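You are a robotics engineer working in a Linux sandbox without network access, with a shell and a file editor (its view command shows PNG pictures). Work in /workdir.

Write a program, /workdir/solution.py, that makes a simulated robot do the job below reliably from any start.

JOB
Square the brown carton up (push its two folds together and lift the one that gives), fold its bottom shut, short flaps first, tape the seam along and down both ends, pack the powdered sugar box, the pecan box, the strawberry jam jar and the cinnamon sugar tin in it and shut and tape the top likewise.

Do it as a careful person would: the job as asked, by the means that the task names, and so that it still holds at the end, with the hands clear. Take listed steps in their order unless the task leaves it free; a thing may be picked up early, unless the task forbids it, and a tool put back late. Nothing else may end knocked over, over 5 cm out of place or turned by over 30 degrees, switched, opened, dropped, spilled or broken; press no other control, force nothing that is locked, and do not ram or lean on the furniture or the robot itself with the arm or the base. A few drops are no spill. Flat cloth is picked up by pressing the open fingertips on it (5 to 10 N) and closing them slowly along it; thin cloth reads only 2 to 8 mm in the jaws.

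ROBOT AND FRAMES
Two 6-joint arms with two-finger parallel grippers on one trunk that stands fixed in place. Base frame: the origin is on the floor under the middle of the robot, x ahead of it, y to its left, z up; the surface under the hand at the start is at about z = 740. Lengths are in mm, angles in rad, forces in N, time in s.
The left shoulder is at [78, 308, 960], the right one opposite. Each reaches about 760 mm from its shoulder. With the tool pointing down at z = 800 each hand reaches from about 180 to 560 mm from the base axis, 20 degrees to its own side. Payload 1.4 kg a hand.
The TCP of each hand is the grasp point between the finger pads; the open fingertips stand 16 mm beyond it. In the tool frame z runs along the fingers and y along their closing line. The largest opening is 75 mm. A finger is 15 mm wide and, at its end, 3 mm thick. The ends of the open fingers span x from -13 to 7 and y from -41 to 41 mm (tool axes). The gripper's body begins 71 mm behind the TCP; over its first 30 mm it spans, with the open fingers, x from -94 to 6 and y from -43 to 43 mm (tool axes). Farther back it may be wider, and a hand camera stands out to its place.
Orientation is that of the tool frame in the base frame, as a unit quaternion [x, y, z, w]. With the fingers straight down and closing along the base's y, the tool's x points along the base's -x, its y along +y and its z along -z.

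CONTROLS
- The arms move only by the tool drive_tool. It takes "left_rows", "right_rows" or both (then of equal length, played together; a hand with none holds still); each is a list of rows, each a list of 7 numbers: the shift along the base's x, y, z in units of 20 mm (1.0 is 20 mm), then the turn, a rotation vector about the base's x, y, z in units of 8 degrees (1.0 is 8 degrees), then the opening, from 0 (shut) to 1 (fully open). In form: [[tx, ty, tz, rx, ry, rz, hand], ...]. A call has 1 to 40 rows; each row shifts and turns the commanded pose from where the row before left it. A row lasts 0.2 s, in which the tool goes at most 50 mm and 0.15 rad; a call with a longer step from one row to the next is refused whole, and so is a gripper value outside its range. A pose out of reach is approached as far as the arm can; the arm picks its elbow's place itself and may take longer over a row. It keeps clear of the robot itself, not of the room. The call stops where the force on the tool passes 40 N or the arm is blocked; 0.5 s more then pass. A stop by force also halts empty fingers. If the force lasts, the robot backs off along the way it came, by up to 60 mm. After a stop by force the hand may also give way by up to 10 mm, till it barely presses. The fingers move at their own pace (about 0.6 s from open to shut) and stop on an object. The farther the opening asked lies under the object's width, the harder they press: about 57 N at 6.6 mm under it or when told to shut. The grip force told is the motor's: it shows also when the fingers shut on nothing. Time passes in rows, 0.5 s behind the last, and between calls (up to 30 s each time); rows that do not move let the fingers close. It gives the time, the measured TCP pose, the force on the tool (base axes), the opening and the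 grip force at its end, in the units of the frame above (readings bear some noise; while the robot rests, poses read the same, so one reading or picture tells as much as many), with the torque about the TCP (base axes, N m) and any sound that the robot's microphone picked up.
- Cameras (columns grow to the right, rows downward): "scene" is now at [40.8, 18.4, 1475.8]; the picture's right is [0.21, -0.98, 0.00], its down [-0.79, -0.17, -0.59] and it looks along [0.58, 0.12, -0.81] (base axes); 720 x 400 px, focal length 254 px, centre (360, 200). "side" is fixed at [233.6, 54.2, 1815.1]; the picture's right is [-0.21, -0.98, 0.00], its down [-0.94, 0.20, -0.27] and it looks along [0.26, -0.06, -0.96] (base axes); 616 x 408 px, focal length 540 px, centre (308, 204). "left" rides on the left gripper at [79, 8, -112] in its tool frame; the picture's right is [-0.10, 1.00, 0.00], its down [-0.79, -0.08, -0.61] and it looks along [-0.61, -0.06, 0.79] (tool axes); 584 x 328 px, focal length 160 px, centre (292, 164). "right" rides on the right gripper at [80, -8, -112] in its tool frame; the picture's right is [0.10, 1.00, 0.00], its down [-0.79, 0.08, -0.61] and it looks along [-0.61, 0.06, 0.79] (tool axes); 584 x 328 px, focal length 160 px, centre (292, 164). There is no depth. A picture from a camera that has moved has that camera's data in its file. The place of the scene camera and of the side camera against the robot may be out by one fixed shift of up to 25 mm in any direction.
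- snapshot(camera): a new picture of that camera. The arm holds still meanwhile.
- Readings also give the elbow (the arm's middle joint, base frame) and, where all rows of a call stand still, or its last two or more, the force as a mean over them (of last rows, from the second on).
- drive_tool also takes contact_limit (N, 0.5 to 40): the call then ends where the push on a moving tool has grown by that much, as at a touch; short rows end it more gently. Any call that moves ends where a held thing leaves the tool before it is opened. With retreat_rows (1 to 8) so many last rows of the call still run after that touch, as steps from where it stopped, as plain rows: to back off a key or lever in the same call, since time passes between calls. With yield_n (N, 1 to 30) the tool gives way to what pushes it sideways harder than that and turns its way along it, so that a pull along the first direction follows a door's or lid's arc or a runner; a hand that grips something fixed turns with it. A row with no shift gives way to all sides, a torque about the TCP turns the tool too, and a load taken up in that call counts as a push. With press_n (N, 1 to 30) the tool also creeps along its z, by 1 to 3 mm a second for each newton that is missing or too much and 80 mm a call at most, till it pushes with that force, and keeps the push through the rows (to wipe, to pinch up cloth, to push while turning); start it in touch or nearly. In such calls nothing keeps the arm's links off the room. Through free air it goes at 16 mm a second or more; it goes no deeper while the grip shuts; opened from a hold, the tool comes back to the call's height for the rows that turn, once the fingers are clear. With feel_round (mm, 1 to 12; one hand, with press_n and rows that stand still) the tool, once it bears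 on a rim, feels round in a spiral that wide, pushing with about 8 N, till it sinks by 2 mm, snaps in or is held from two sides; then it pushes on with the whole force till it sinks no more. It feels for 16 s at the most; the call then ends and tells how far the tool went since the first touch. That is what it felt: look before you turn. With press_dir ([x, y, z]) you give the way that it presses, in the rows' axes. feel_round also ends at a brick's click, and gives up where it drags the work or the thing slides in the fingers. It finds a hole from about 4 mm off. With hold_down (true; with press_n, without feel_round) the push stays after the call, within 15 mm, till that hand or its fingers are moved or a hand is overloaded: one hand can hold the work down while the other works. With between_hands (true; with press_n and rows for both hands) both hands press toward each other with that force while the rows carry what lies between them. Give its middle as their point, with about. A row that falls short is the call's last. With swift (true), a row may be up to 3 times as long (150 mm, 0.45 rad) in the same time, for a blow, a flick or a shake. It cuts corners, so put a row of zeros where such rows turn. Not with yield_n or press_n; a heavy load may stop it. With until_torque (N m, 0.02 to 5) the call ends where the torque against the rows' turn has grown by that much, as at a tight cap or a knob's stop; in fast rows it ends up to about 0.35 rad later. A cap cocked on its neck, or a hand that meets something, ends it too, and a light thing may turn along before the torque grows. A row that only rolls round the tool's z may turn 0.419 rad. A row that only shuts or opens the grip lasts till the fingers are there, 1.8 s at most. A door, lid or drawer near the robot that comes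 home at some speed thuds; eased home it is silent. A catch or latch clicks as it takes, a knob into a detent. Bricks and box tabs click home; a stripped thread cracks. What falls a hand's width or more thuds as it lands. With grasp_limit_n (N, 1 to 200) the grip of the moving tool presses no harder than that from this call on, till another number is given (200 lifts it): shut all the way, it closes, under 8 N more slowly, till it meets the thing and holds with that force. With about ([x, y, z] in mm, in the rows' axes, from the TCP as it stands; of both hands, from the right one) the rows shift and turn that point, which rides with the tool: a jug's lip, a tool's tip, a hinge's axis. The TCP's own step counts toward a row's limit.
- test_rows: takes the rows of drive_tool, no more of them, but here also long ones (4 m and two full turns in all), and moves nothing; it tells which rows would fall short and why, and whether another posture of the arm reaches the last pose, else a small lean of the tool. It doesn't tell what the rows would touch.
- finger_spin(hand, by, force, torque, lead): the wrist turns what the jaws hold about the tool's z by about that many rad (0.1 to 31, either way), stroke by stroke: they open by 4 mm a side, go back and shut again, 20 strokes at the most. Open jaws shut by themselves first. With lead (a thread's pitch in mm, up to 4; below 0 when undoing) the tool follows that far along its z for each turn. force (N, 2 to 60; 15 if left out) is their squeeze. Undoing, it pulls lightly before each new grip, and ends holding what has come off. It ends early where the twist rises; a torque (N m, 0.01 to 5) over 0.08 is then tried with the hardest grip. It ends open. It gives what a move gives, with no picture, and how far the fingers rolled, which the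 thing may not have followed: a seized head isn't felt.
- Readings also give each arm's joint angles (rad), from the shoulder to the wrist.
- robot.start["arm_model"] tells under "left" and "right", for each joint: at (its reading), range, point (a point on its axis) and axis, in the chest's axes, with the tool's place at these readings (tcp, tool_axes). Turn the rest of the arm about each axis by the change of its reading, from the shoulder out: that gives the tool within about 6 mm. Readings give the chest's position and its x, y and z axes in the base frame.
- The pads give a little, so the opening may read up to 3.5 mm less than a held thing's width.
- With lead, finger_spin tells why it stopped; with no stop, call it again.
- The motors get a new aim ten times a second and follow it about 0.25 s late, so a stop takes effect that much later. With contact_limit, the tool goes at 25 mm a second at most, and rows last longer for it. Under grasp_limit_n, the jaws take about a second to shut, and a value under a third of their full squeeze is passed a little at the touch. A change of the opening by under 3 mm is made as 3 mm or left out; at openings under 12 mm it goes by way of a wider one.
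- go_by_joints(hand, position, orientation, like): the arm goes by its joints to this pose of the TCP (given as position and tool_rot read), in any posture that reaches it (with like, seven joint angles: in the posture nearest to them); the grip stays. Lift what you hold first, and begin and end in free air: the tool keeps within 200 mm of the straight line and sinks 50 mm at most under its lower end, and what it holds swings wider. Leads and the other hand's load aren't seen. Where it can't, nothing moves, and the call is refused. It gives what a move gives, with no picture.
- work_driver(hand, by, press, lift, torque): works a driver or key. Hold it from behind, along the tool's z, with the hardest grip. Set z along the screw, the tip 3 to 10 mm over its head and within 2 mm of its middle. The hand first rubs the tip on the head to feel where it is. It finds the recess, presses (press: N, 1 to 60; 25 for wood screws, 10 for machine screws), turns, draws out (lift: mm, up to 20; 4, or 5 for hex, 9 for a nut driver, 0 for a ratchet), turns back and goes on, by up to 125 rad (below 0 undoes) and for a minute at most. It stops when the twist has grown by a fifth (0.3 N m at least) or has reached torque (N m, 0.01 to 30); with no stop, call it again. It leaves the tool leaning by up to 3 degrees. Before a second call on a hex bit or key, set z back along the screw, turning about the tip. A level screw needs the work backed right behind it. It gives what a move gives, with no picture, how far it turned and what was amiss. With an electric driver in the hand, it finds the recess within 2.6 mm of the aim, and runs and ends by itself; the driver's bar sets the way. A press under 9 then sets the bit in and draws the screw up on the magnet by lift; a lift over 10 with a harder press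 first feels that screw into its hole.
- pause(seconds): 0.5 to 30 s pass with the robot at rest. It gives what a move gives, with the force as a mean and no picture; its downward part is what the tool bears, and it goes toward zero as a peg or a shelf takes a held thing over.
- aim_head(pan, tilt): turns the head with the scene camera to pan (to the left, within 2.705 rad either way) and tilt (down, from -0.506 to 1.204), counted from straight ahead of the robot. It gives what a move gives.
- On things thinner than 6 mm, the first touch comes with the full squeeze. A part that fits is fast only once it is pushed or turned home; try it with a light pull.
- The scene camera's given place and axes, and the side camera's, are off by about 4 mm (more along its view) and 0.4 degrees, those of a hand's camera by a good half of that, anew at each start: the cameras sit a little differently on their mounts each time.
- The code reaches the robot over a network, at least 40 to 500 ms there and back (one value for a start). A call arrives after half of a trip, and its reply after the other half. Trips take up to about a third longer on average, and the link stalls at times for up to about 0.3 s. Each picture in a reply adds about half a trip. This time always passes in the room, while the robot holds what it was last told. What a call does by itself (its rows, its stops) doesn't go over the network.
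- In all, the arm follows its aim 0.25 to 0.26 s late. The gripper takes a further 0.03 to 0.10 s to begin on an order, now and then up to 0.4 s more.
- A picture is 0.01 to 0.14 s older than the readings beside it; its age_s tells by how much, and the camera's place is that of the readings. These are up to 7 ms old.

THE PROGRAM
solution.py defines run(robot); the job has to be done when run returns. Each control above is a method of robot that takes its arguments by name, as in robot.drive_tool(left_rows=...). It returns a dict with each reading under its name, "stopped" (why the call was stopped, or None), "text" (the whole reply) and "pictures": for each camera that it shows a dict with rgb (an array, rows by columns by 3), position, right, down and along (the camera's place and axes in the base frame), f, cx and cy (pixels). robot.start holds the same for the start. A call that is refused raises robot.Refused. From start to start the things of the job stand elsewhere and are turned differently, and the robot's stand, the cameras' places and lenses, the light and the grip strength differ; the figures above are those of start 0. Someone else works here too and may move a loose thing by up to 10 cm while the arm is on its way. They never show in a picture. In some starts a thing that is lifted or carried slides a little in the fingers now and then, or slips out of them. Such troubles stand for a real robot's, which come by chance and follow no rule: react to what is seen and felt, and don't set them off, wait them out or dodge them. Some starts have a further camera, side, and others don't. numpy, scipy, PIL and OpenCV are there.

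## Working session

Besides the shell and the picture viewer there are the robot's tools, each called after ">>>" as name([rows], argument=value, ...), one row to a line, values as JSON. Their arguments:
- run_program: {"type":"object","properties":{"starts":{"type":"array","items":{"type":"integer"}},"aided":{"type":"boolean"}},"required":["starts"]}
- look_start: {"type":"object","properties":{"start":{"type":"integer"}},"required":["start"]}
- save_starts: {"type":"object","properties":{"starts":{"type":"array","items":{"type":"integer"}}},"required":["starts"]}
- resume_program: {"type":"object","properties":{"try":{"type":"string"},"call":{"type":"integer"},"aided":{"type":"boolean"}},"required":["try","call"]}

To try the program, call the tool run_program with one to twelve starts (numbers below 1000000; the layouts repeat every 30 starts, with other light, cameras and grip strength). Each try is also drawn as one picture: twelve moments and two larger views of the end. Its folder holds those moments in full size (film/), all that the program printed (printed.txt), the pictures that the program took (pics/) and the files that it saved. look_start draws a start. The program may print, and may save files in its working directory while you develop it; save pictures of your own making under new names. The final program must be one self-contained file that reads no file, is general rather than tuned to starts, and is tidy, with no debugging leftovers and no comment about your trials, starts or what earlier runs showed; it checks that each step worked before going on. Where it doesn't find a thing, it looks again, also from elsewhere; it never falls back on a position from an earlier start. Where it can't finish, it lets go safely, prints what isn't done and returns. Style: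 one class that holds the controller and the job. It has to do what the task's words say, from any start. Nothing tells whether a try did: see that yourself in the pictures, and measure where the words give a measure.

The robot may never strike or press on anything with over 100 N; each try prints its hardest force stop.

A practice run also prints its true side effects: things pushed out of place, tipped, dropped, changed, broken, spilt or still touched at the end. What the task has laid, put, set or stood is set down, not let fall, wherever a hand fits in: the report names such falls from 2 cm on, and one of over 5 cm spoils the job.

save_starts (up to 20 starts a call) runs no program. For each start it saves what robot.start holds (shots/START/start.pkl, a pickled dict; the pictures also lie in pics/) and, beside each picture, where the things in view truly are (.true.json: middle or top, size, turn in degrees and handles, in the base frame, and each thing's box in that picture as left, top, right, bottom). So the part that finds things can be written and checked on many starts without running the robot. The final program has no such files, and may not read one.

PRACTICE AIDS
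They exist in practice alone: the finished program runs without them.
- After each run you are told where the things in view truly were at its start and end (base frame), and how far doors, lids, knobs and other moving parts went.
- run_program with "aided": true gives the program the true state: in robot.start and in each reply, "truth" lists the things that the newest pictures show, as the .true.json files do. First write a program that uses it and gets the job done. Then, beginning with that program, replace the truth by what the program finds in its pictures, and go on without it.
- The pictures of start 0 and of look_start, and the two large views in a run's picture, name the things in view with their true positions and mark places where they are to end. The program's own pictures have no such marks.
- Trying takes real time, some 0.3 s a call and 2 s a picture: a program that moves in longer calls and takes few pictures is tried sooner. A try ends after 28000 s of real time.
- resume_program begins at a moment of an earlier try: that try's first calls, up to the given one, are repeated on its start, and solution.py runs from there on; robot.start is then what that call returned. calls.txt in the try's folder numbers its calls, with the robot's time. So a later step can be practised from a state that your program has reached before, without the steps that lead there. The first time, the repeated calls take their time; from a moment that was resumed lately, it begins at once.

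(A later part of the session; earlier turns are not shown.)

```bash
cd /workdir; cat src/c_see.py src/c_things.py
```

```text
    # ------------------------------------------------------------------ fitting shapes to pictures

    def picture(self, camera, cargo=True):
        """Takes a picture, with the camera's true pose and what the arms and their cargo hide."""
        shot = self.call('snapshot', camera=camera)['pictures'][camera]
        u, _, vt = np.linalg.svd(np.column_stack([shot['right'], shot['down'], shot['along']]))
        light = np.log(cv2.GaussianBlur(np.float32(shot['rgb']), (0, 0), .7) + DARK)
        view = Record(name=camera, place=vec(*shot['position']), axes=u @ vt, f=shot['f'], light=light,
                      centre=vec(shot['cx'], shot['cy']) - .5, fields={}, free=np.ones(light.shape[:2], np.float32),
                      arms=np.vstack([box_plates(*part) for hand in HANDS if hand != camera
                                      for part in self.arm_blocks(hand)]))
        if camera == 'scene':
            view.place, view.axes = view.place + self.scene_error[:3], turned(self.scene_error[3:]) @ view.axes
            view.pivot = view.place
            return view
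        (read, read_rot), (point, rot) = self.reading(camera), self.pose(camera)
        view.place, view.axes = point + rot @ read_rot.T @ (view.place - read), rot @ read_rot.T @ view.axes
        view.pivot, half = self.where(camera), self.width(camera) / 2
        finger = np.array([(7, -1, 18), (-13, 4, 18), (7, 4, 18), (7, 24, -62), (7, -1, -62), (-80, -1, -62)])
        finger = finger + (0, half, 0)
        body = [*product((6, -80), (-45, 45), (-64, -90)), (-11, -30, -150), (-11, 30, -150)]
        for corners in (finger, finger * (1, -1, 1), np.array(body), *self.arm[camera].outline * cargo):
            cv2.fillConvexPoly(view.free, cv2.convexHull(np.int32(self.project(view, point + corners @ rot.T))), 0)
        view.free = cv2.erode(view.free, np.ones((7, 7)))
        return view

    def arm_blocks(self, hand):
        places = self.forward(hand, self.joints(hand))[2]
        upper = block(places[1], frame(places[2] - places[1], vec(.01, 1, .02)), (-45, -45, 0), (45, 45, 300))
        return self.hand_blocks(hand, way(*self.pose(hand), grip=self.width(hand)), cargo=False) + [upper]

    @staticmethod
    def project(view, points):
        local = (points - view.place) @ view.axes
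        return local[..., :2] / np.maximum(local[..., 2:], 5) * view.f + view.centre

    @staticmethod
    def rays(view, pixels):
        return np.column_stack([(pixels - view.centre) / view.f, np.ones(len(pixels))]) @ view.axes.T

    @staticmethod
    def read(image, pixels):
        return map_coordinates(image, [pixels[..., 1], pixels[..., 0]], order=1, mode='nearest')

    @staticmethod
    def peek(view, image, pixels, layer=0):
        """The image's nearest pixels: rougher than `read`, and faster."""
        high, wide = view.free.shape
        columns, rows = (np.clip(pixels[..., k] + .5, 0, size - 1).astype(np.int32) for k, size in ((0, wide), (1, high)))
        return image.ravel()[(layer * high + rows) * wide + columns]

    def shows(self, view, points):
        """Which points are in the picture and not hidden by an arm."""
        pixels, depth = self.project(view, points), (points - view.place) @ view.axes[:, 2]
        return ((depth > 25) & (np.abs(pixels - view.centre) < view.centre - 3).all(1) & (self.peek(view, view.free, pixels) > 0)
                & (first_hit(view.arms, view.place, self.rays(view, pixels))[0] > depth))

    @staticmethod
    def edge_field(view, tint, blur):
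        """The sharp edges in a tint, one layer for each direction, the layers set one below the other."""
        if (tint, 0) not in view.fields:
            blends = np.float32([TINTS[name] for name in ((tint, 'tape') if tint == 'card' else (tint,))])
            image, layers = cv2.transform(view.light, blends), []
            fine, broad = ([cv2.Sobel(soft, -1, *order) / 8 for order in ((1, 0), (0, 1))]
                           for soft in (image, cv2.GaussianBlur(image, (0, 0), 3)))
            y, x = np.mgrid[-4:5, -4:5]
            for a in np.arange(DIRECTIONS) * 180 / DIRECTIONS:
                line = np.exp(-((x * cos(a) + y * sin(a)) / .6) ** 2 - ((y * cos(a) - x * sin(a)) / 3.6) ** 2)
                slope = cv2.filter2D(cv2.addWeighted(fine[0], cos(a), fine[1], sin(a), 0), -1, line / line.sum())
                sharp = np.abs(slope) - np.abs(cv2.addWeighted(broad[0], cos(a), broad[1], sin(a), 0)) * 1.2
                sharp = np.maximum(0, sharp if sharp.ndim == 2 else np.maximum(sharp[..., 0], sharp[..., 1])) ** 2
                layers.append(sharp)
            layers = np.array(layers)
            layers /= cv2.dilate(layers.max(0), np.ones((3, 3))) + FAINT ** 2
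            if tint == 'card':
                layers *= cv2.dilate(cv2.erode(np.clip(image[..., 1] * 14 - .8, 0, 1), np.ones((3, 3))), np.ones((7, 7)))
            view.fields[tint, 0] = layers.reshape(-1, layers.shape[2])
        if (tint, blur) not in view.fields:
            soft = cv2.GaussianBlur(view.fields[tint, 0], (0, 0), blur).reshape(DIRECTIONS, *view.free.shape)
            soft = np.minimum(1, (soft - soft.mean(0)) * (.9 + 1.6 * blur))
            soft[:, [0, -1]] = soft[:, :, [0, -1]] = 0
            view.fields[tint, blur] = soft.reshape(-1, soft.shape[2])
        return view.fields[tint, blur]

    def contours(self, view, plates, hidden=True):
        """Points on the plates' rims that should show as edges, a few pixels apart."""
        nearest = max(40, np.linalg.norm(plates[:, 0] - view.place, axis=1).min())
        apart = min(3.5 if view.name == 'scene' else 7, np.abs(plates[:, 1:3]).max() * view.f / nearest / 4)
        spacing, marks = max(4, .8 * apart * nearest / view.f), []
        for k, plate in enumerate(plates):
            if plate[3, 0]:
                marks += [(k, 1, cos(a), sin(a), 0, -sin(a), cos(a)) for a in range(0, 360, 6)]
            for side, sign in () if plate[3, 0] else product((1, 2), (1, -1)):
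                count = max(1, round(2 * np.linalg.norm(plate[side]) / spacing))
                marks += [(k, 1, u, sign, 0, 1, 0) if side == 1 else (k, 1, sign, u, 0, 0, 1)
                          for u in (2 * np.arange(count) + 1) / count - 1]
        marks = np.array(marks)
        index, mix = marks[:, 0].astype(int), marks[:, 1:4]
        points, run = (np.einsum('nk,nkd->nd', part, plates[index, :3]) for part in (mix, marks[:, 4:]))
        pixels, depth = self.project(view, points), (points - view.place) @ view.axes[:, 2]
        tangent = self.project(view, points + run / np.linalg.norm(run, axis=1)[:, None]) - pixels
        stretch = np.linalg.norm(tangent, axis=1)
        normal = tangent[:, ::-1] * (1, -1) / (stretch[:, None] + 1e-9)
        aside = np.maximum(1.2, 2.5 * view.f / np.maximum(depth, 25))[:, None] * normal
        (far_a, hit_a), (far_b, hit_b) = (first_hit(plates, view.place, self.rays(view, pixels + sign * aside))
                                          for sign in (1, -1))
        facing = np.cross(plates[:, 1], plates[:, 2])
        facing /= np.linalg.norm(facing, axis=1)[:, None]
        rim = (far_a > 1e5) != (far_b > 1e5)
        jump = np.abs(((plates[hit_a, 0] - plates[hit_b, 0]) * facing[hit_a]).sum(1))
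        crease = (np.abs((facing[hit_a] * facing[hit_b]).sum(1)) < .8) & (far_a + far_b > 2 * depth - 1)
        real = (np.maximum(far_a, far_b) > 1e5) | crease | ((jump > 6) & (np.abs(far_a - far_b) > 9 + .01 * depth))
        real &= first_hit(plates * vec(1, .99, .99, 1)[:, None], view.place, self.rays(view, pixels))[0] > depth - 3
        real &= (stretch * depth > .25 * view.f) & (self.shows(view, points) if hidden else True)
        kept = np.flatnonzero(real)[np.argsort(~rim[real], kind='stable')]
        kept = kept[np.unique(np.floor(pixels[kept] / apart) @ (1, 1e5), return_index=True)[1]]
        normal = (normal * np.where(far_a > far_b, 1, -1)[:, None])[kept]
        return Record(index=index[kept], mix=mix[kept], points=points[kept], pixels=pixels[kept], normal=normal,
                      rim=rim[kept], layer=np.int32(np.round(np.arctan2(*normal.T[::-1]) / np.pi * DIRECTIONS)) % DIRECTIONS)

    def match(self, view, tint, blur, pixels, layer):
        """How well each point lies on an edge that runs its way, up to 1."""
        return self.peek(view, self.edge_field(view, tint, blur), pixels, layer)

    def fit(self, view, build, start, doubt, tint):
        """Moves the parameters of a shape, within their covariance, till its edges lie on the picture's.

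        Tells the parameters and their new covariance, how many points should show, the share of
        these that do, and a score to compare fits by.
        """
        root, count, random = np.linalg.cholesky(doubt), len(start), np.random.default_rng(0)

        def linear(change):
            marks = self.contours(view, build(start + root @ change))
            nudged = [self.project(view, np.einsum('nk,nkd->nd', marks.mix,
                                                   build(start + root @ (change + step))[marks.index, :3]))
                      for step in np.eye(count) / 20]
            return marks, (np.array(nudged) - marks.pixels) * 20

        def worth(changes, blur):
            pixels = marks.pixels + np.tensordot(changes, slopes, 1)
            return self.match(view, tint, blur, pixels, marks.layer).sum(1) * .4 - (changes ** 2).sum(1) / 2

        marks, slopes = linear(np.zeros(count))
        if len(marks.index) < 8:
            return Record(values=start, doubt=doubt, points=0, share=0., score=0.)
        _, sway, modes = np.linalg.svd((slopes * marks.normal).sum(2).T / math.sqrt(len(marks.index)), full_matrices=False)
        modes = modes[:max(1, (sway > .4).sum())]
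        crowd = random.normal(size=(1200, len(modes))) * random.uniform(.4, 1.5, (1200, 1)) @ modes
        for blur in (4, 4, 2, 2, 2, 1) if sway[0] > 3 else (2, 2, 1, 1):
            best = crowd[np.argsort(-worth(crowd, blur))[:50]]
            mixes = random.integers(50, size=(3, 500))
            crowd = np.vstack([best, best[mixes[0]] + .45 * (best[mixes[1]] - best[mixes[2]])])
        change = crowd[np.argmax(worth(crowd, 1))]
        for reach in (2.5, 1.7, 1.2):
            marks, slopes = linear(change)
            across, offsets = (slopes * marks.normal).sum(2).T, np.arange(-6, 6.1, .5)
            probes = marks.pixels[:, None] + offsets[:, None] * marks.normal[:, None]
            probes[..., 1] += marks.layer[:, None] * len(view.free)
            profile = self.read(self.edge_field(view, tint, 0), probes)
            base = change
            for _ in range(3):
                miss = offsets - (across @ (change - base))[:, None]
                pull = profile * np.exp(-(miss / reach) ** 2 / 2)
                support = pull.sum(1)
                weight = (.8 if view.name == 'scene' else .25) * support / (support + 1)
                knowledge = across.T @ (across * weight[:, None]) + np.eye(count)
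                error = (pull * miss).sum(1) / (support + 1e-9)
                change = change + np.linalg.solve(knowledge, 1.4 * across.T @ (weight * error) - change)
        found = (profile * np.exp(-(miss / 2) ** 2 / 2)).max(1)
        return Record(values=start + root @ change, doubt=root @ np.linalg.inv(knowledge) @ root.T, points=len(found),
                      share=found.sum() / max(1, len(found)), score=(found - .45).sum() - change @ change / 2)

    def scan(self, view, build, tint, middle, reach, period, count=3):
        """The best few (x, y, yaw) near a place where a shape's outline stands out in its tint."""
        scale = view.f / max(60, (middle - view.place) @ view.axes[:, 2])
        radius = np.linalg.norm(self.contours(view, build(vec(*middle[:2], 0)), False).points - middle, axis=1).max()
        step = np.clip(radius / 16, 1.4 / scale, 4.5 / scale)
        turns = np.linspace(-90 - period / 2, -90 + period / 2, 1 + int(period * radius / step / 80), endpoint=False)
        shifts = np.array(list(product(np.arange(-reach, reach + 1, step), repeat=2))) @ np.eye(2, 3)
        image, scores = view.light @ np.float32(TINTS[tint]), []
        for yaw in turns:
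            marks = self.contours(view, build(vec(*middle[:2], yaw)), False)
            rim = np.flatnonzero(marks.rim)[::1 + marks.rim.sum() // 50]
            pixels, aside = self.project(view, marks.points[rim] + shifts[:, None]), marks.normal[rim] * step * scale
            contrast = self.peek(view, image, pixels - aside) - self.peek(view, image, pixels + aside)
            scores.append((np.tanh(contrast / .1) * self.peek(view, view.free, pixels)).mean(1))
        scores, found = np.array(scores), []
        for _ in range(count):
            turn, k = np.unravel_index(scores.argmax(), scores.shape)
            found.append(Record(values=vec(*(middle + shifts[k])[:2], turns[turn]), score=scores.max()))
            near = np.abs(wrap(turns - turns[turn], period or 360)) < 20
            scores[np.ix_(near, np.linalg.norm(shifts - shifts[k], axis=1) < 30)] = -1
        return found

    def measure(self, views, build, start, spread, tint, least=.5):
        """Fits a shape to several pictures, and learns from them how far off the cameras and hands are."""
        n, hands = len(start), [view.name for view in views if view.name in HANDS]
        state = np.concatenate([start, np.zeros(30)])
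        doubt = block_diag(np.diag(np.square(spread)), self.doubt * bool(hands), np.diag(np.tile(HAND_DOUBT, 2) ** 2))
        fits = {}
        for view in views:
            link = np.eye(n + 6, n + 30)
            if view.name in HANDS:
                k = HANDS.index(view.name)
                places, axes = self.forward(view.name, self.joints(view.name))[2:]
                link[n:, n:] = np.eye(6, 30, 18 + 6 * k)
                link[n:, n + 6 + 6 * k:n + 12 + 6 * k] = np.hstack([np.radians(np.cross(axes, view.pivot - places)), axes]).T
            before = link @ doubt @ link.T + np.eye(n + 6) * 1e-6
            fit = fits[view.name] = self.fit(view, lambda v: shifted(build(v[:n]), view.pivot, -v[n:]), link @ state, before, tint)
            fit.good = fit.share > least and fit.points > 14
            if fit.good:
                rot = turned(fit.values[-3:])
                view.place = view.pivot + rot @ (view.place - view.pivot) + fit.values[n:-3]
                view.axes = rot @ view.axes
                gain = doubt @ link.T @ np.linalg.inv(before)
                state, doubt = state + gain @ (fit.values - link @ state), doubt - gain @ (before - fit.doubt) @ gain.T
        if hands:
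            self.doubt = doubt[n:n + 18, n:n + 18]
            self.scene_error = self.scene_error + state[n:n + 6]
            for k, arm in enumerate(self.arm.values()):
                offset = state[n + 6 + 6 * k:n + 12 + 6 * k]
                arm.offset, arm.q = arm.offset + offset, arm.q + offset
                arm.bias = arm.bias + state[n + 18 + 6 * k:n + 21 + 6 * k]
        return state[:n], fits

    # ------------------------------------------------------------------ seeing the carton

    @staticmethod
    def carton_values(carton):
        return vec(*carton.foot[:2], carton.yaw, carton.shear, 0, 0, 0, *carton.flaps.values(), *carton.under.values())

    @staticmethod
    def carton_from(carton, values):
        return changed(carton, foot=vec(*values[:2], TABLE), yaw=values[2], shear=values[3], tilt=values[4:7],
                       flaps=dict(zip(SIDES, values[7:11])))

    @staticmethod
    def carton_plates(carton, values):
        """The carton's faces for (x, y, yaw, shear, rise, two tilts, four flaps, the four at the other end)."""
        axes, shear = rot_z(values[2]), values[3]
        if carton.hinge:
            middle = vec(*values[:2], TABLE + carton.hinge - 51.5)
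        else:
            middle, axes = vec(*values[:2], TABLE) + axes @ vec(70 * cos(shear), 0, CARD + 70 * sin(shear)), axes @ rot_x(90)
        plates = tube_plates(middle, axes, shear, dict(zip(SIDES, values[7:11])), dict(zip(SIDES, values[11:])))
        return shifted(plates, middle, vec(0, 0, *values[4:7], 0))

    @staticmethod
    def carton_spread(carton, shift, loose):
        """How far each of the carton's values may be off; a loose carton may hang askew in a hand."""
        flat = not carton.hinge and carton.shear < 8
        flaps = [.5 if flat or carton.taped else 4 if carton.hinge else 2] * 4
        under = [.5 if flat or carton.under['near'] > 45 else 2.5] * 4
        return vec(shift, shift, shift / 2.5, 1 if flat else 3, *vec(1, .4, .4) * (6 if loose else 1), *flaps, *under)

    def track(self, view, carton, shift, loose=False):
        """Fits the carton to one picture; tells the fit, with the carton that it gives."""
        fit = self.fit(view, lambda values: self.carton_plates(carton, values), self.carton_values(carton),
                       np.diag(self.carton_spread(carton, shift, loose) ** 2), 'card')
        fit.carton = self.carton_from(carton, fit.values)
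        return fit

    def swing_flaps(self, view, carton, names):
        """The carton with each of these flaps at the angle where it best matches the picture."""
        def worth(option):
            marks = self.contours(view, self.carton_plates(option, self.carton_values(option)))
            return (self.match(view, 'card', 1, marks.pixels, marks.layer) - .25).sum()

        for name in names:
            now = carton.flaps[name]
            options = [changed(carton, flaps={**carton.flaps, name: angle})
                       for angle in (now, *range(-6, 125 if name in HANDS else 95, 6))]
            carton = max(options, key=lambda option: worth(option) - min(1.5, abs(option.flaps[name] - now) / 10))
        return carton

    def find_carton(self, view, shapes, middle, reach):
        """The best fit of any of these shapes, turned any way, within reach of a place."""
        fits = []
        for shape in shapes:
            rest = self.carton_values(shape)[3:]
            for place in self.scan(view, lambda v: self.carton_plates(shape, vec(*v, *rest)), 'card', middle, reach, 180, 2):
                fits.append(self.track(view, changed(shape, foot=vec(*place.values[:2], TABLE), yaw=place.values[2]), 6))
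        return max(fits, key=lambda fit: fit.score)

    def other_shapes(self):
        """How else the carton may lie or stand at this point of the job."""
        def shape(hinge, flaps, under):
            return changed(self.carton, hinge=hinge, shear=88, flaps=flaps, under=under, taped=flaps is SHUT)

        if any(thing.done for thing in self.things):
            return []
        if not self.sealed:
            return [shape(0, STRAIGHT, STRAIGHT), shape(HINGE_INVERTED, STRAIGHT, STRAIGHT)]
        return [shape(0, STRAIGHT, SHUT), shape(HINGE_UPRIGHT, STRAIGHT, SHUT), shape(HINGE_INVERTED, SHUT, STRAIGHT)]

    def look(self, *hands, flaps=(), shears=(), anyhow=False, loose=False):
        """Measures the carton, and these hands against it; tells how well it shows.

        It may have other angles at these flaps, have one of these shears, or lie anyhow.
        """
        cameras = ['scene', *(hand for hand in hands if hand != self.gun.held)]
        views, old = [self.picture(camera) for camera in cameras], self.carton
        fit = max((self.track(views[0], changed(old, shear=shear), 8, loose) for shear in (old.shear, *shears)),
                  key=lambda fit: fit.score)
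        if flaps:
            fit = self.track(views[0], self.swing_flaps(views[0], fit.carton, flaps), 8, loose)
        if fit.share < (.62 if anyhow else .5) and fit.points > 40:
            found = self.find_carton(views[0], [fit.carton, *self.other_shapes() * anyhow], old.foot, 120)
            fit = found if found.score > fit.score + 3 else fit
        carton = fit.carton
        values, fits = self.measure(views, lambda values: self.carton_plates(carton, values),
                                    self.carton_values(carton), self.carton_spread(carton, 4, loose), 'card')
        self.carton, self.views = self.carton_from(carton, values), dict(zip(cameras, views))
        if self.gun.held in hands:
            self.sight_roller(views[0])
        return fits['scene'].share

    def carried(self, w, old):
        """A waypoint that was meant for the carton as it was thought to stand before."""
        turn = rot_z(self.carton.yaw - old.yaw)
        return changed(w, point=self.carton.foot + turn @ (w.point - old.foot), rot=turn @ w.rot)

    def line_up(self, **ways):
        """Takes hands to waypoints close to the carton, and puts them right by what the cameras show."""
        for hand, w in ways.items():
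            if np.linalg.norm(self.aim(hand).point - w.point) > 45:
                self.travel(hand, w)
        for _ in range(3):
            old = self.carton
            self.go(10, **ways)
            self.settle(*ways)
            self.look(*ways)
            if np.linalg.norm(self.carton.foot - old.foot) > 30 or abs(self.carton.yaw - old.yaw) > 12:
                raise Trouble('the carton is not where it was')
            ways = {hand: self.carried(w, old) for hand, w in ways.items()}
            miss = max(np.linalg.norm(self.aim(hand).point - w.point) for hand, w in ways.items())
            if miss < 9:
                break
        if miss > 3:
            self.go(10, **ways)

    def tape_shows(self, camera, xs=(), end=0):
        """Whether tape shows on the seam at these places along it, and at three down an end wall."""
        view, top = self.views[camera], self.carton.hinge + 6
        points = np.array([self.at(x, 0, top) for x in xs]
                          + [self.at(104 * end, 0, top - down) for down in (11, 26, 42) if end])
        red = view.light @ np.float32(TINTS['red'])
        on, beside = ([self.read(red, self.project(view, points + self.along(0, y, 0))) for y in ys]
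                      for ys in ((-15, -9, 9, 15), (-48, -40, 40, 48)))
        return np.median(on, 0) - np.median(beside, 0) > .04

    # ------------------------------------------------------------------ seeing the other things

    def thing_plates(self, thing, foot, yaw):
        """What shows of a thing in its tint."""
        if thing is self.gun:
            return placed(GUN_RED, foot, rot_z(yaw))
        if thing.disc:
            return disc_plates(foot + UP * thing.size[2], LEVEL, thing.disc)
        return box_plates(*self.thing_block(changed(thing, foot=foot, yaw=yaw)))

    def find(self, view, thing, middle, reach):
        """Looks for a thing within reach of a place in one picture, and notes where it is if it shows."""
        def build(values):
            return self.thing_plates(thing, vec(*values[:2], middle[2] + sum(values[3:])), values[2])

        best = Record(score=0)
        for place in self.scan(view, build, thing.tint, middle, reach, thing.period):
            fit = self.fit(view, build, vec(*place.values, 0), np.diag(np.square((5, 5, 4, 2.5))), thing.tint)
            fit.score = place.score * fit.share * (fit.points > 10)
            best = max(best, fit, key=lambda option: option.score)
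        self.seen = best
        if best.score > .2:
            thing.foot = vec(*best.values[:2], middle[2])
            thing.yaw += wrap(best.values[2] - thing.yaw, thing.period) if thing.period else 0
        return best.score > .2

    def look_at(self, thing, hand, reach):
        """Finds a thing with a hand's camera; tells how far it is from where it was thought to be."""
        foot, yaw = thing.foot, thing.yaw
        self.settle(hand)
        if not self.find(self.picture(hand), thing, foot, reach):
            raise Trouble(f'the {thing.name} is not where it was')
        return np.linalg.norm(thing.foot - foot) + abs(thing.yaw - yaw)

    def gun_in_hand(self, hold):
        """The gun's origin and axes, for a pose of the right tool in the gun's own frame."""
        point, rot = self.pose('right')
        return point - rot @ hold.rot.T @ hold.point, rot @ hold.rot.T

    def check_hold(self):
        """Measures how the gun lies in the fingers; tells by how many degrees it has turned in them."""
        def slid(move):
            return way(hold.point + move[:3], turned(move[3:]) @ hold.rot)

        hold = self.gun.hold
        fit = self.fit(self.picture('right', cargo=False), lambda move: placed(GUN_RED, *self.gun_in_hand(slid(move))),
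                       np.zeros(6), np.diag(np.square((6, 2, 3, 1.5, 4, 1.5))), 'red')
        if fit.share > .5:
            self.gun.hold = slid(fit.values)
        return np.linalg.norm(turn_of(self.gun.hold.rot @ TAPING_HOLD.rot.T))

    def sight_roller(self, view):
        """Puts the right hand's place right by where the scene camera shows the gun."""
        origin, axes = self.gun_in_hand(self.gun.hold)
        fit = self.fit(view, lambda move: shifted(placed(GUN_RED, origin, axes), origin + axes @ vec(30, 0, 29), move),
                       np.zeros(6), np.diag(np.square((5, 5, 5, 2, 2, 2))), 'red')
        if fit.share > .5:
            lever = axes @ (ROLLER - vec(30, 0, 29))
            self.arm['right'].bias = self.arm['right'].bias + fit.values[:3] + turned(fit.values[3:]) @ lever - lever

    def find_edge(self, view):
        """The table's near edge: the last place, going out, that is much darker than its top."""
        points = np.array([[(x, y, TABLE) for y in range(-500, 301, 20)] for x in range(120, 460, 4)])
        red = np.quantile(self.read(view.light[..., 0], self.project(view, points)), .65, axis=1)
        return points[np.flatnonzero(red < red[-12:].mean() - .3).max(initial=0), 0, 0] + 4

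    def find_things(self, view, reach=150):
        """Finds the tray and the things still to be packed, and tells which of these show."""
        tray = self.tray
        self.find(view, tray, *((vec(480, 130, TABLE), 280) if tray.foot is None else (tray.foot, reach)))
        return [thing for thing in self.things if tray.foot is not None and not thing.done and not thing.held
                and self.find(view, thing, tray.foot + UP * 4 if thing.foot is None else thing.foot, reach)]

    def face_work(self, pan=-.25, tilt=.95):
        if np.abs(vec(*self.reply['head pan, tilt']) - (pan, tilt)).max() > .03:
            self.call('aim_head', pan=pan, tilt=tilt)

    def glances(self):
        """Pictures of the table with the head turned the usual way, then other ways."""
        for turn in ((), (.25, 1.1), (-.6, .8)):
            self.face_work(*turn)
            yield self.picture('scene')

    def survey(self):
        """Finds the table's edge, the flat carton, the tray with the things, and the tape gun."""
        flat = Record(foot=ZERO, yaw=-90, shear=2, hinge=0, flaps=STRAIGHT, under=STRAIGHT, taped=False)
        for hand in HANDS:
            self.step(hand, UP * max(0, 970 - self.where(hand)[2]))
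        self.go(40, by_joints=True, left=self.aside('left'), right=way(vec(400, -540, 960), tool(-20, 15, 160)))
        for view in self.glances():
            self.edge = self.edge or self.find_edge(view)
            fit = self.find_carton(view, [flat], vec(470, -250, TABLE), 240)
            self.carton = fit.carton if fit.share > .5 else self.carton
            self.find_things(view)
            if not self.find(view, self.gun, vec(490, -540, TABLE), 220):
                self.find(self.picture('right'), self.gun, vec(490, -540, TABLE), 200)
            missing = [thing.name for thing in (self.tray, *self.things, self.gun) if thing.foot is None]
            if self.carton and not missing:
                self.face_work()
                return self.choose_spot()
        raise Trouble('nothing shows of the ' + ', '.join(missing or ['carton']))
```

```bash
cd /workdir; cat src/d_open.py src/e_flaps.py
```

```text
    # ------------------------------------------------------------------ the carton's frame

    def at(self, x, y, z):
        """A point of the carton's frame, z above the table."""
        return self.carton.foot + rot_z(self.carton.yaw) @ vec(x, y, z)

    def along(self, x, y, z):
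        return rot_z(self.carton.yaw) @ vec(x, y, z)

    def tool(self, heading, tilt, camera):
        """A tool's axes, with headings counted from the carton's X."""
        return rot_z(self.carton.yaw) @ tool(heading, tilt, camera)

    def astray(self, shift, turn):
        """Whether the carton is farther than this off the work spot."""
        return np.linalg.norm(self.carton.foot - self.spot.foot) > shift or abs(self.carton.yaw - self.spot.yaw) > turn

    def carton_blocks(self):
        carton, axes = self.carton, rot_z(self.carton.yaw)
        if carton.hinge:
            top = carton.hinge + 6 + FLAP * max(0, *map(cos, carton.flaps.values()))
            return [block(carton.foot, axes, (-104, -74, 0), (104, 74, top))]
        side, deep = axes @ rot_y(-carton.shear), 4 + 30 * sin(carton.shear)
        return [block(self.at(-102, 0, 4), side, (0, -127, -deep), (WIDTH, 127, 4)),
                block(self.at(102, 0, 4), side, (0, -127, -4), (WIDTH, 127, deep)),
                block(self.at(-102, 0, 4) + side[:, 0] * WIDTH, axes, (0, -127, -deep), (LENGTH, 127, 4))]

    # ------------------------------------------------------------------ squaring up

    def choose_backstop(self):
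        """The left fingertips on the table at the left fold, their edge as high as its crease."""
        blocks = self.room(carton=False)[1:] + [
            block(self.carton.foot, rot_z(self.carton.yaw), (-88, -127, 0), (100, 127, 150)),
            block(ZERO, LEVEL, (0, -900, 600), (1200, 900, TABLE - 10))]
        options = ((None, [way(self.at(x, 0, 0), self.tool(heading, tilt, heading + side), TIP, 0,
                               self.along(push, 0, -5)) for x, push in ((-120, 0), (-104, 18))])
                   for tilt, (heading, side) in product(
                       (44, 38, 50), ((20, -90), (35, -90), (5, -90), (50, -90), (-10, 90), (-25, 90))))
        return self.choose('left', options, blocks, enough=14)

    def on_fold(self, start, shear, force):
        """Carries the right fold from a waypoint on it to this shear; the hand rights itself on the way."""
        rise = self.along(cos(shear) - cos(start.shear), 0, sin(shear) - sin(start.shear)) * 140
        righting = np.cross(start.rot[:, 2], self.tool(100, start.lean, 0)[:, 2])
        turn = unit(righting) * math.degrees(math.asin(np.linalg.norm(righting)))
        return moved(start, rise, rot=turned(turn * np.interp(shear, (65, 115), (0, 1))) @ start.rot,
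                     force=self.along(force[0], 0, force[1]))

    def choose_pusher(self, wider=0):
        """The right fingers at the right fold: one on the table, the other as high as the crease."""
        shear = self.carton.shear

        def ways(tilt, heading, lean):
            grip = 8.6 / sin(tilt) - 6 + wider
            start = way(self.at(102 + 140 * cos(shear), 0, 3 + 140 * sin(shear)),
                        self.tool(heading, tilt, heading + 90), (4, grip / 2 + 1.5, 16), grip)
            start = moved(start, shear=shear, lean=lean)
            return [moved(start, self.along(20, 0, 0)), self.on_fold(start, shear + 8, (-22, 0)),
                    self.on_fold(start, 65, (-7, -3)), self.on_fold(start, 100, (-3, -10)),
                    self.on_fold(start, 135, (-2, -10))]

        options = ((option, ways(*option)) for option in product((30, 24, 36), (170, 150, 130, 115), (6, 16, 26)))
        return self.choose('right', options, self.room(carton=False)[1:], enough=12)

    def flap_pinch(self, middle, axes, slant, x, back=0., dip=5., grip=0.):
        """The left fingers on the upper near flap of a tube with this middle and these axes."""
        rot = rot_z(slant) @ rot_y(dip) @ frame(vec(1, 0, 0), vec(0, 1, 0))
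        return way(middle + axes @ (vec(x, -113, 72) - rot[:, 2] * back), axes @ rot, grip=grip)

    def choose_pinch(self):
        middle, axes = self.at(0, 0, 74), rot_z(self.carton.yaw)
        upright = self.spot.foot + UP * 127, rot_z(self.spot.yaw) @ rot_x(-90)
        options = (((slant, x, dip), [self.flap_pinch(middle, axes, slant, x, 85, dip + 3, 60),
                                      self.flap_pinch(middle, axes, slant, x, 0, dip),
                                      self.flap_pinch(*upright, slant, x, 0, 0)])
                   for dip, x, slant in product((5, 14), (-35, -55), (30, 38, 22, 46)))
        return self.choose('left', options, self.room(carton=False)[1:], enough=10)

    def outline(self):
        return np.array([self.at(x, y, 5) for x in range(-100, 241, 34) for y in range(-127, 128, 42)])

    def rate_place(self, floor):
        """How well the flat carton can be opened, bent over and stood up where it lies."""
        leaning = np.array([self.at(-104 - z, y, z) for z in (10, 30, 50) for y in range(-127, 128, 32)])
        others = self.room(carton=False)[1:]
        worth = min(self.gaps(self.outline(), others).min() + 4, self.gaps(leaning, others).min() - 8,
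                    min(self.at(-120, 0, 0)[0], self.at(272, 0, 0)[0]) - self.edge - 10,
                    self.carton.foot[0] - self.edge - 70, 34 - abs(self.carton.yaw + 86))
        for choice in (self.choose_pinch, self.choose_backstop, self.choose_pusher):
            if worth > floor:
                worth = min(worth, choice()[0])
        return worth

    def as_if(self, shift, turn, question, *arguments):
        """Answers a question about the carton as if it were shifted and turned."""
        home = self.carton
        self.carton = changed(home, foot=home.foot + shift, yaw=home.yaw + turn)
        answer = question(*arguments)
        self.carton = home
        return answer

    def slide_path(self, shift, turn):
        """The stops (shift, turn) of a slide that keeps the carton off other things, and its rate."""
        others, best = self.room(carton=False)[1:], (-1e9, None)
        now = min(10, self.gaps(self.outline(), others).min())
        for via in (shift / 2, shift * vec(1, 0, 0), shift * vec(0, 1, 0)):
            for early in (turn / 2, 0, turn):
                stops = np.array([(0, 0, 0, 0), (*via, early), (*shift, turn)])
                places = np.vstack([np.linspace(a, b, 5)[1:] for a, b in zip(stops, stops[1:])])
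                outlines = np.vstack([self.as_if(p[:3], p[3], self.outline) for p in places])
                worth = self.gaps(outlines, others).min() - now + 15
                if worth > best[0]:
                    best = (worth, [(via, early), (shift, turn)])
                if worth >= 14:
                    return best
        return best

    def choose_press(self, hand, x, path):
        """Fingertips over the flat carton, on it, and on it at each stop of a slide."""
        spots = [self.as_if(*stop, self.at, x, -25, 6) for stop in [(ZERO, 0), *path]]
        heading = -45 if hand == 'left' else 10
        options = ((None, [way(p, tool(heading, tilt, heading + 180), TIP, 0)
                           for p in (spots[0] + UP * 40, *spots)]) for tilt in range(0, 49, 8))
        return self.choose(hand, options, self.room(carton=False)[1:], enough=12)

    def better_place(self):
        """The shortest slide of the flat carton that leaves room and reach for both hands."""
        yaw, best = self.carton.yaw, (min(14, self.rate_place(-1e9)), None)
        turns = {0, *(wrap(goal - yaw) for goal in (-100, -88) if abs(goal - yaw) > 10)}
        moves = [(2.5 + math.hypot(x, y) / 50 + abs(turn) / 12, vec(x, y, 0), turn)
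                 for x, y, turn in product(range(-125, 51, 25), range(-150, 126, 25), turns)]
        for cost, shift, turn in sorted(moves, key=lambda move: move[0]):
            if 14 - cost <= best[0]:
                break
            worth = min(14, self.as_if(shift, turn, self.rate_place, best[0] + cost))
            if worth - cost > best[0]:
                clear, path = self.slide_path(shift, turn)
                if min(worth, clear) - cost > best[0] and (not turn or self.choose_press('left', -55, path)[0] >= 8):
                    best = (min(worth, clear) - cost, path)
        return best[1]

    def slide_flat(self, path):
        """Slides the flat carton, under the fingertips, through stops (shift, turn)."""
        both = self.choose_press('left', -55, path)[0] >= 8
        plans = {hand: self.choose_press(hand, x, path)[2]
                 for hand, x in ({'left': -55, 'right': 150} if both else {'right': 60}).items()}
        old, press, ways = self.carton, -4.5 * UP, {}
        self.line_up(**{hand: plan[0] for hand, plan in plans.items()})
        for hand, plan in plans.items():
            stops = [self.carried(w, old) for w in plan[1:]]
            ways[hand] = [stops[0], way(force=press)]
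            for a, b in zip(stops, stops[1:]):
                slide = b.point - a.point
                ways[hand] += [way(force=press + 3.5 * slide / max(10, np.linalg.norm(slide))), b]
            ways[hand].append(way(force=press))
        self.go(8, **ways)
        self.carton = changed(self.carton, foot=self.carton.foot + path[-1][0], yaw=self.carton.yaw + path[-1][1])
        self.let_go(**{hand: UP * 50 for hand in plans})
        self.park(*plans)
        self.look()

    def skim(self, **moves):
        """Feels for the table with these hands (waypoint, shift), then skims over it by the shifts."""
        self.go(6, **{hand: [moved(w, -3 * UP, force=ZERO), way(force=-2.5 * UP)] for hand, (w, _) in moves.items()})
        level = {hand: moved(w, UP * (self.where(hand) - w.point)[2], force=ZERO) for hand, (w, _) in moves.items()}
        self.go(5, **{hand: [moved(w, UP * 2), moved(w, UP * 2 + moves[hand][1]),
                             moved(w, moves[hand][1], force=-4 * UP)] for hand, w in level.items()})

    def push_folds(self, push, wider):
        """Pushes the two folds together, lifts the right one as it gives, and bends the tube over."""
        stop, pusher, old = moved(self.choose_backstop()[2][0], force=ZERO), self.choose_pusher(wider)[2][0], self.carton
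        for up in (55, 22):
            self.line_up(left=moved(stop, UP * up), right=moved(pusher, UP * up))
            stop, pusher, old = self.carried(stop, old), self.carried(pusher, old), self.carton
        if pusher.shear < 12:
            self.skim(left=(stop, self.along(20, 0, 0)), right=(pusher, self.along(-26, 0, 0)))
        else:
            self.skim(left=(stop, self.along(18, 0, 0)))
            self.go(5, right=[moved(pusher, UP * 4), moved(pusher, self.along(-24, 0, 4))])

        def carry(*stages):
            """Takes the fold through (shear, push, press); tells how much it lags behind the last."""
            self.go(6, left=[way(force=self.along(.7 * push, 0, -5)) for _, push, _ in stages],
                    right=[self.on_fold(start, max(shear, start.shear), (-push, -press))
                           for shear, push, press in stages])
            return (self.where('right') - self.aim('right').point) @ self.along(1, 0, 0)

        start = moved(pusher, self.along(-22, 0, 0))
        carry((0, 10 if pusher.shear < 12 else 5, 1))
        start = moved(start, self.where('right') - start.point)
        if start.shear < 12 and (carry((10, 10, 0), (10, push, 0), (10, push, 0)) < -30
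                                 or carry((17, 15, 0), (25, 12, 1), (45, 8.5, 2)) > 10):
            carry((3, 7, 0))
        elif carry((60, 7, 3), (75, 6, 4), (90, 4.5, 6), (92, 3.5, 11)) > 22:
            carry((40, 0, 0))
        else:
            return self.bend_over(start, stop)
        self.let_go(left=self.along(-20, 0, 50), right=self.along(40, 0, 45))

    def bend_over(self, start, stop):
        """Presses the upright tube's corner far past square, so that it springs back to square."""
        start = moved(start, self.along(1, 0, 0) * ((self.where('right') - self.aim('right').point)
                                                    @ self.along(.5, 0, 0)))
        self.go(15, left=[way(force=ZERO), moved(stop, self.along(-10, 0, 70)),
                          moved(stop, self.along(-130, 0, 150))])
        self.go(7, right=[self.on_fold(start, shear, (push, -10))
                          for shear, push in ((105, -3), (120, -2), (130, -1.5), (137, -1.5))])
        self.go(7, right=[self.on_fold(start, shear, (-1, -3)) for shear in (128, 115, 100)])
        self.let_go(right=self.along(15, 0, 50))

    def square_up(self):
        """Slides the flat carton to where both hands can work on it, and opens it to a square tube."""
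        for _ in range(3):
            path = self.carton.shear < 12 and self.better_place()
            if not path:
                break
            self.slide_flat(path)
        self.push_folds(*((19, 0), (26, 0), (26, -4), (26, 4))[self.attempt % 4])
        self.park(*HANDS)
        self.carton.shear = 88
        self.look(shears=(2, 20, 35, 50, 65, 78))

    def pinch_flap(self):
        self.go(rows=4, left=way(grip=0), squeeze=200)
        if not .8 < self.width('left') < 7:
            raise Trouble('the left fingers have missed the flap')

    def stand_up(self):
        """Takes the lying carton by its upper near flap and stands it on the work spot, near end up."""
        def lying():
            return self.at(140 * cos(self.carton.shear), 0, 74), rot_z(self.carton.yaw)

        self.find_things(self.picture('scene'), 40)
        self.choose_spot()
        hinge, (slant, x, dip) = HINGE_UPRIGHT if self.sealed else HINGE_INVERTED, self.choose_pinch()[1]
        self.line_up(left=self.flap_pinch(*lying(), slant, x, 85, dip + 3, 60))
        self.go(8, left=self.flap_pinch(*lying(), slant, x, 0, dip, 60))
        self.pinch_flap()
        middle, turn, tail, path = lying()[0], wrap(self.spot.yaw - self.carton.yaw), hinge - 51.5, []
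        for u in np.linspace(0, 1, 7):
            tilted = rot_z(self.carton.yaw + turn * u) @ rot_x(-90 * u)
            place = middle + (self.spot.foot - middle) * u
            place[2] = TABLE + tail * sin(90 * u) + 74 * cos(90 * u) + 25
            path.append(self.flap_pinch(place, tilted, slant, x, 0, dip * (1 - u)))
        self.go(12, left=path)
        self.go(5, left=self.flap_pinch(self.spot.foot + UP * (tail + 5), tilted, slant, x, 0, 0))
        self.carton = changed(self.carton, foot=self.spot.foot, yaw=self.spot.yaw, shear=85, hinge=hinge)
        self.look(loose=True, anyhow=True)
        if not self.carton.hinge:
            raise Trouble('the carton does not stand')
        if self.astray(10, 4):
            held = self.aim('left')
            goal = self.as_if(self.spot.foot - self.carton.foot, self.spot.yaw - self.carton.yaw,
                              self.carried, held, self.carton)
            self.go(5, left=[moved(held, UP * 22), moved(goal, UP * 22), goal])
            self.carton = changed(self.carton, foot=self.spot.foot, yaw=self.spot.yaw)
            self.look(loose=True)
        for _ in range(2):
            if self.carton.shear < 85:
                self.pull_square()
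                self.look(loose=True)
        self.go(rows=4, left=way(grip=50))
        self.step('left', self.along(-50, 0, 60))
        self.park('left')
        self.look(anyhow=True)

    def pull_square(self):
        """While the left hand holds the far flap, the right one draws the near right corner past square."""
        top, x = self.carton.hinge + FLAP, 100 - 45 * cos(self.carton.shear)
        stops = [(x - 28, -38, top + 30), (x - 28, -38, top - 22), (132, -42, top - 22), (75, -40, top - 22),
                 (70, -38, top + 30)]
        options = ((None, [way(self.at(*stop), self.tool(heading, tilt, camera), TIP, 0) for stop in stops])
                   for tilt, heading, camera in product((15, 25, 35), (60, 90), (-60, -90, -120)))
        above, *ways = self.choose('right', options, self.hand_blocks('left'), enough=12)[2]
        self.travel('right', above)
        self.go(6, right=ways)
        self.park('right')

    # ------------------------------------------------------------------ folding the flaps

    def on_short_flap(self, side, angle, grip=OPEN, out=0., push=1.):
        """The right hand astride a short flap's crease, its inner finger bearing on the flap.

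        While the flap is steep the finger's sloping back cams its edge over, so that the push is
        mostly downward and the light carton stays put.
        """
        inward = vec(-side, 0, 0)
        up_flap, off_flap = (inward * sin(angle) + UP * cos(angle),
                             UP * sin(angle) - inward * cos(angle))
        if angle < 45:
            tip = up_flap * FLAP - unit(inward + UP) * 18
        else:
            tip = up_flap * np.interp(angle, (45, 90), (FLAP - 18, 56))
        tip = vec(side * LENGTH / 2, -30, self.carton.hinge) + tip + off_flap * 3.5 + UP * out
        lean = np.interp(angle, (58, 112), (36, 0))
        rot = rot_y(-side * lean) @ tool(90, np.interp(angle, (45, 130), (14 - 7 * side, 3)), -90)
        slant = np.interp(angle, (0, 55, 90), (16, 20, 0))
        force = (inward * sin(slant) - UP * cos(slant)) * push * np.interp(
            angle, (0, 20, 45, 70, 100, 160), (3.3, 4, 6.5, 7.5, 4, 1.5))
        return way(self.at(*tip), rot_z(self.carton.yaw) @ rot, (-3, side * (grip / 2 + 1.5), 16), grip,
                   self.along(*force))

    def fold_short(self, side):
        """Folds a short flap far into the carton, so that it springs back to level."""
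        name = 'right' if side > 0 else 'left'
        start = min(self.carton.flaps[name], 60)
        self.line_up(right=self.on_short_flap(side, start, out=35, push=0))
        self.go(6, right=self.on_short_flap(side, start, push=0))
        for part in ((12, 25), (35, 45, 60), (75, 95)):
            self.go(5, right=[self.on_short_flap(side, max(a, start)) for a in part])
        if side * (self.where('right') - self.aim('right').point) @ self.along(1, 0, 0) > 18:
            self.let_go(right=UP * 70)
        else:
            farthest = (160, 26) if self.carton.hinge == HINGE_INVERTED else (152, 33)
            self.go(4, right=[self.on_short_flap(side, *stop) for stop in ((120, 56), (140, 44), farthest)])
            self.go(6, right=[self.on_short_flap(side, 140, 42), self.on_short_flap(side, 117, 54, push=0)])
            self.go(12, right=[self.on_short_flap(side, 80, 54, 35, 0), self.on_short_flap(side, 45, 54, 55, 0)])
            self.carton.flaps[name] = 92
        self.look('right', flaps=[name])

    def open_shorts(self):
        """The sides of the short flaps that are still up; first the one whose push squares the carton."""
        sides = [side for side, name in zip((-1, 1), HANDS) if self.carton.flaps[name] < 62]
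        return sorted(sides, key=lambda side: side * (90.5 - self.carton.shear))

    def fold_next_short(self):
        self.return_gun()
        self.centre_open()
        self.fold_short(self.open_shorts()[0])

    def on_long_flap(self, side, angle, back=0., lift=0., grip=0., press=0.):
        """The left fingers round the left end of a long flap that is folded by this angle."""
        fold = rot_x(side * angle)
        point = vec(-88 - back, side * WIDTH / 2, self.carton.hinge + 4 + lift) + fold @ vec(0, 0, 50)
        rot = rot_z(self.carton.yaw) @ rot_y(back / 8 * sin(angle)) @ fold @ tool(0, 82, 180)
        return way(self.at(*point), rot, grip=grip, force=-press * UP)

    def presser(self, y, up, press=0., grip=0., x=77.):
        """The right hand's farther fingertip on the right end of the long flaps."""
        rot = self.tool(100, 16, 195) if x < 100 else self.tool(75, 38, 215)
        side = np.sign(rot[:, 1] @ self.along(0, 1, 0))
        return way(self.at(x, y, self.carton.hinge + 6 + up), rot, (-3, side * grip / 2, 16), grip, -press * UP)

    def keeper(self, up, press=0., back=0.):
        """The left fingertips on both long flaps, astride the seam."""
        return way(self.at(-60 - back, 0, self.carton.hinge + 6 + up), self.tool(0, 49, 180), (7, 0, 16), 30,
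                   -press * UP)

    def roll_long(self, side, press):
        """Pinches a long flap and rolls it over as far as the lower finger lets it."""
        name = 'far' if side > 0 else 'near'
        self.line_up(left=self.on_long_flap(side, self.carton.flaps[name], 60, grip=44))
        start = self.carton.flaps[name]
        self.go(10, left=self.on_long_flap(side, start, grip=44))
        self.pinch_flap()
        self.go(10, left=[self.on_long_flap(side, a, press=press) for a in np.linspace(start, 74, 7)])
        self.carton.flaps[name] = 74

    def leave_long(self, side):
        self.go(rows=4, left=self.on_long_flap(side, 72, 0, 3, 16))
        self.go(10, left=self.on_long_flap(side, 72, 55, 3, 16))

    def fold_longs(self):
        """Folds both long flaps, the right hand holding each in turn, and leaves the left one on both."""
        self.roll_long(1, 4.5)
        self.look(loose=True)
        self.travel('right', self.presser(10, 55, x=125))
        self.go(10, right=[self.presser(20, 38), self.presser(20, 14), self.presser(20, 14, 5)])
        self.leave_long(1)
        self.go(5, right=self.presser(20, 0, 11))
        self.carton.flaps['far'] = 88
        self.roll_long(-1, 4)
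        self.go(6, right=[self.presser(26, 39, 4), *(self.presser(26, 39, 4, grip) for grip in (14, 28, 42))], rows=2)
        self.go(6, right=self.presser(21, 14, 10, 42))
        self.leave_long(-1)
        self.go(5, right=self.presser(21, 0, 16, 42))
        self.carton.flaps.update(near=88, far=88)
        self.go(12, left=[self.on_long_flap(-1, 72, 75, 40, 16), self.keeper(45, back=30), self.keeper(22)])
        self.look('left')
        self.go(5, left=self.keeper(0))
        self.go(rows=5, left=self.keeper(0, 9), right=self.presser(21, 0, 0, 42))
        self.go(12, right=[self.presser(21, 30, 0, 42), self.presser(0, 55, 0, 42, 125)])

    def shut_flaps(self):
        """Folds the long flaps, and tacks them with tape while the left hand keeps them down."""
        self.return_gun()
        self.centre_open()
        self.fold_longs()
        self.fetch_gun()
        for harder in (0, 2, 4):
            self.roll_seam(20, harder)
            self.look()
            if self.tape_shows('scene', (30, 47, 64)).sum() > 1:
                break
        else:
            raise Trouble('no tape shows on the flaps')
        self.let_go(left=self.along(-60, 0, 60))
        self.carton = changed(self.carton, flaps=dict(SHUT))
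        self.look(flaps=('near', 'far'))
        if min(self.carton.flaps['near'], self.carton.flaps['far']) < 70:
            raise Trouble('the long flaps have sprung open')
        self.carton = changed(self.carton, flaps=dict(SHUT), taped=True)
```

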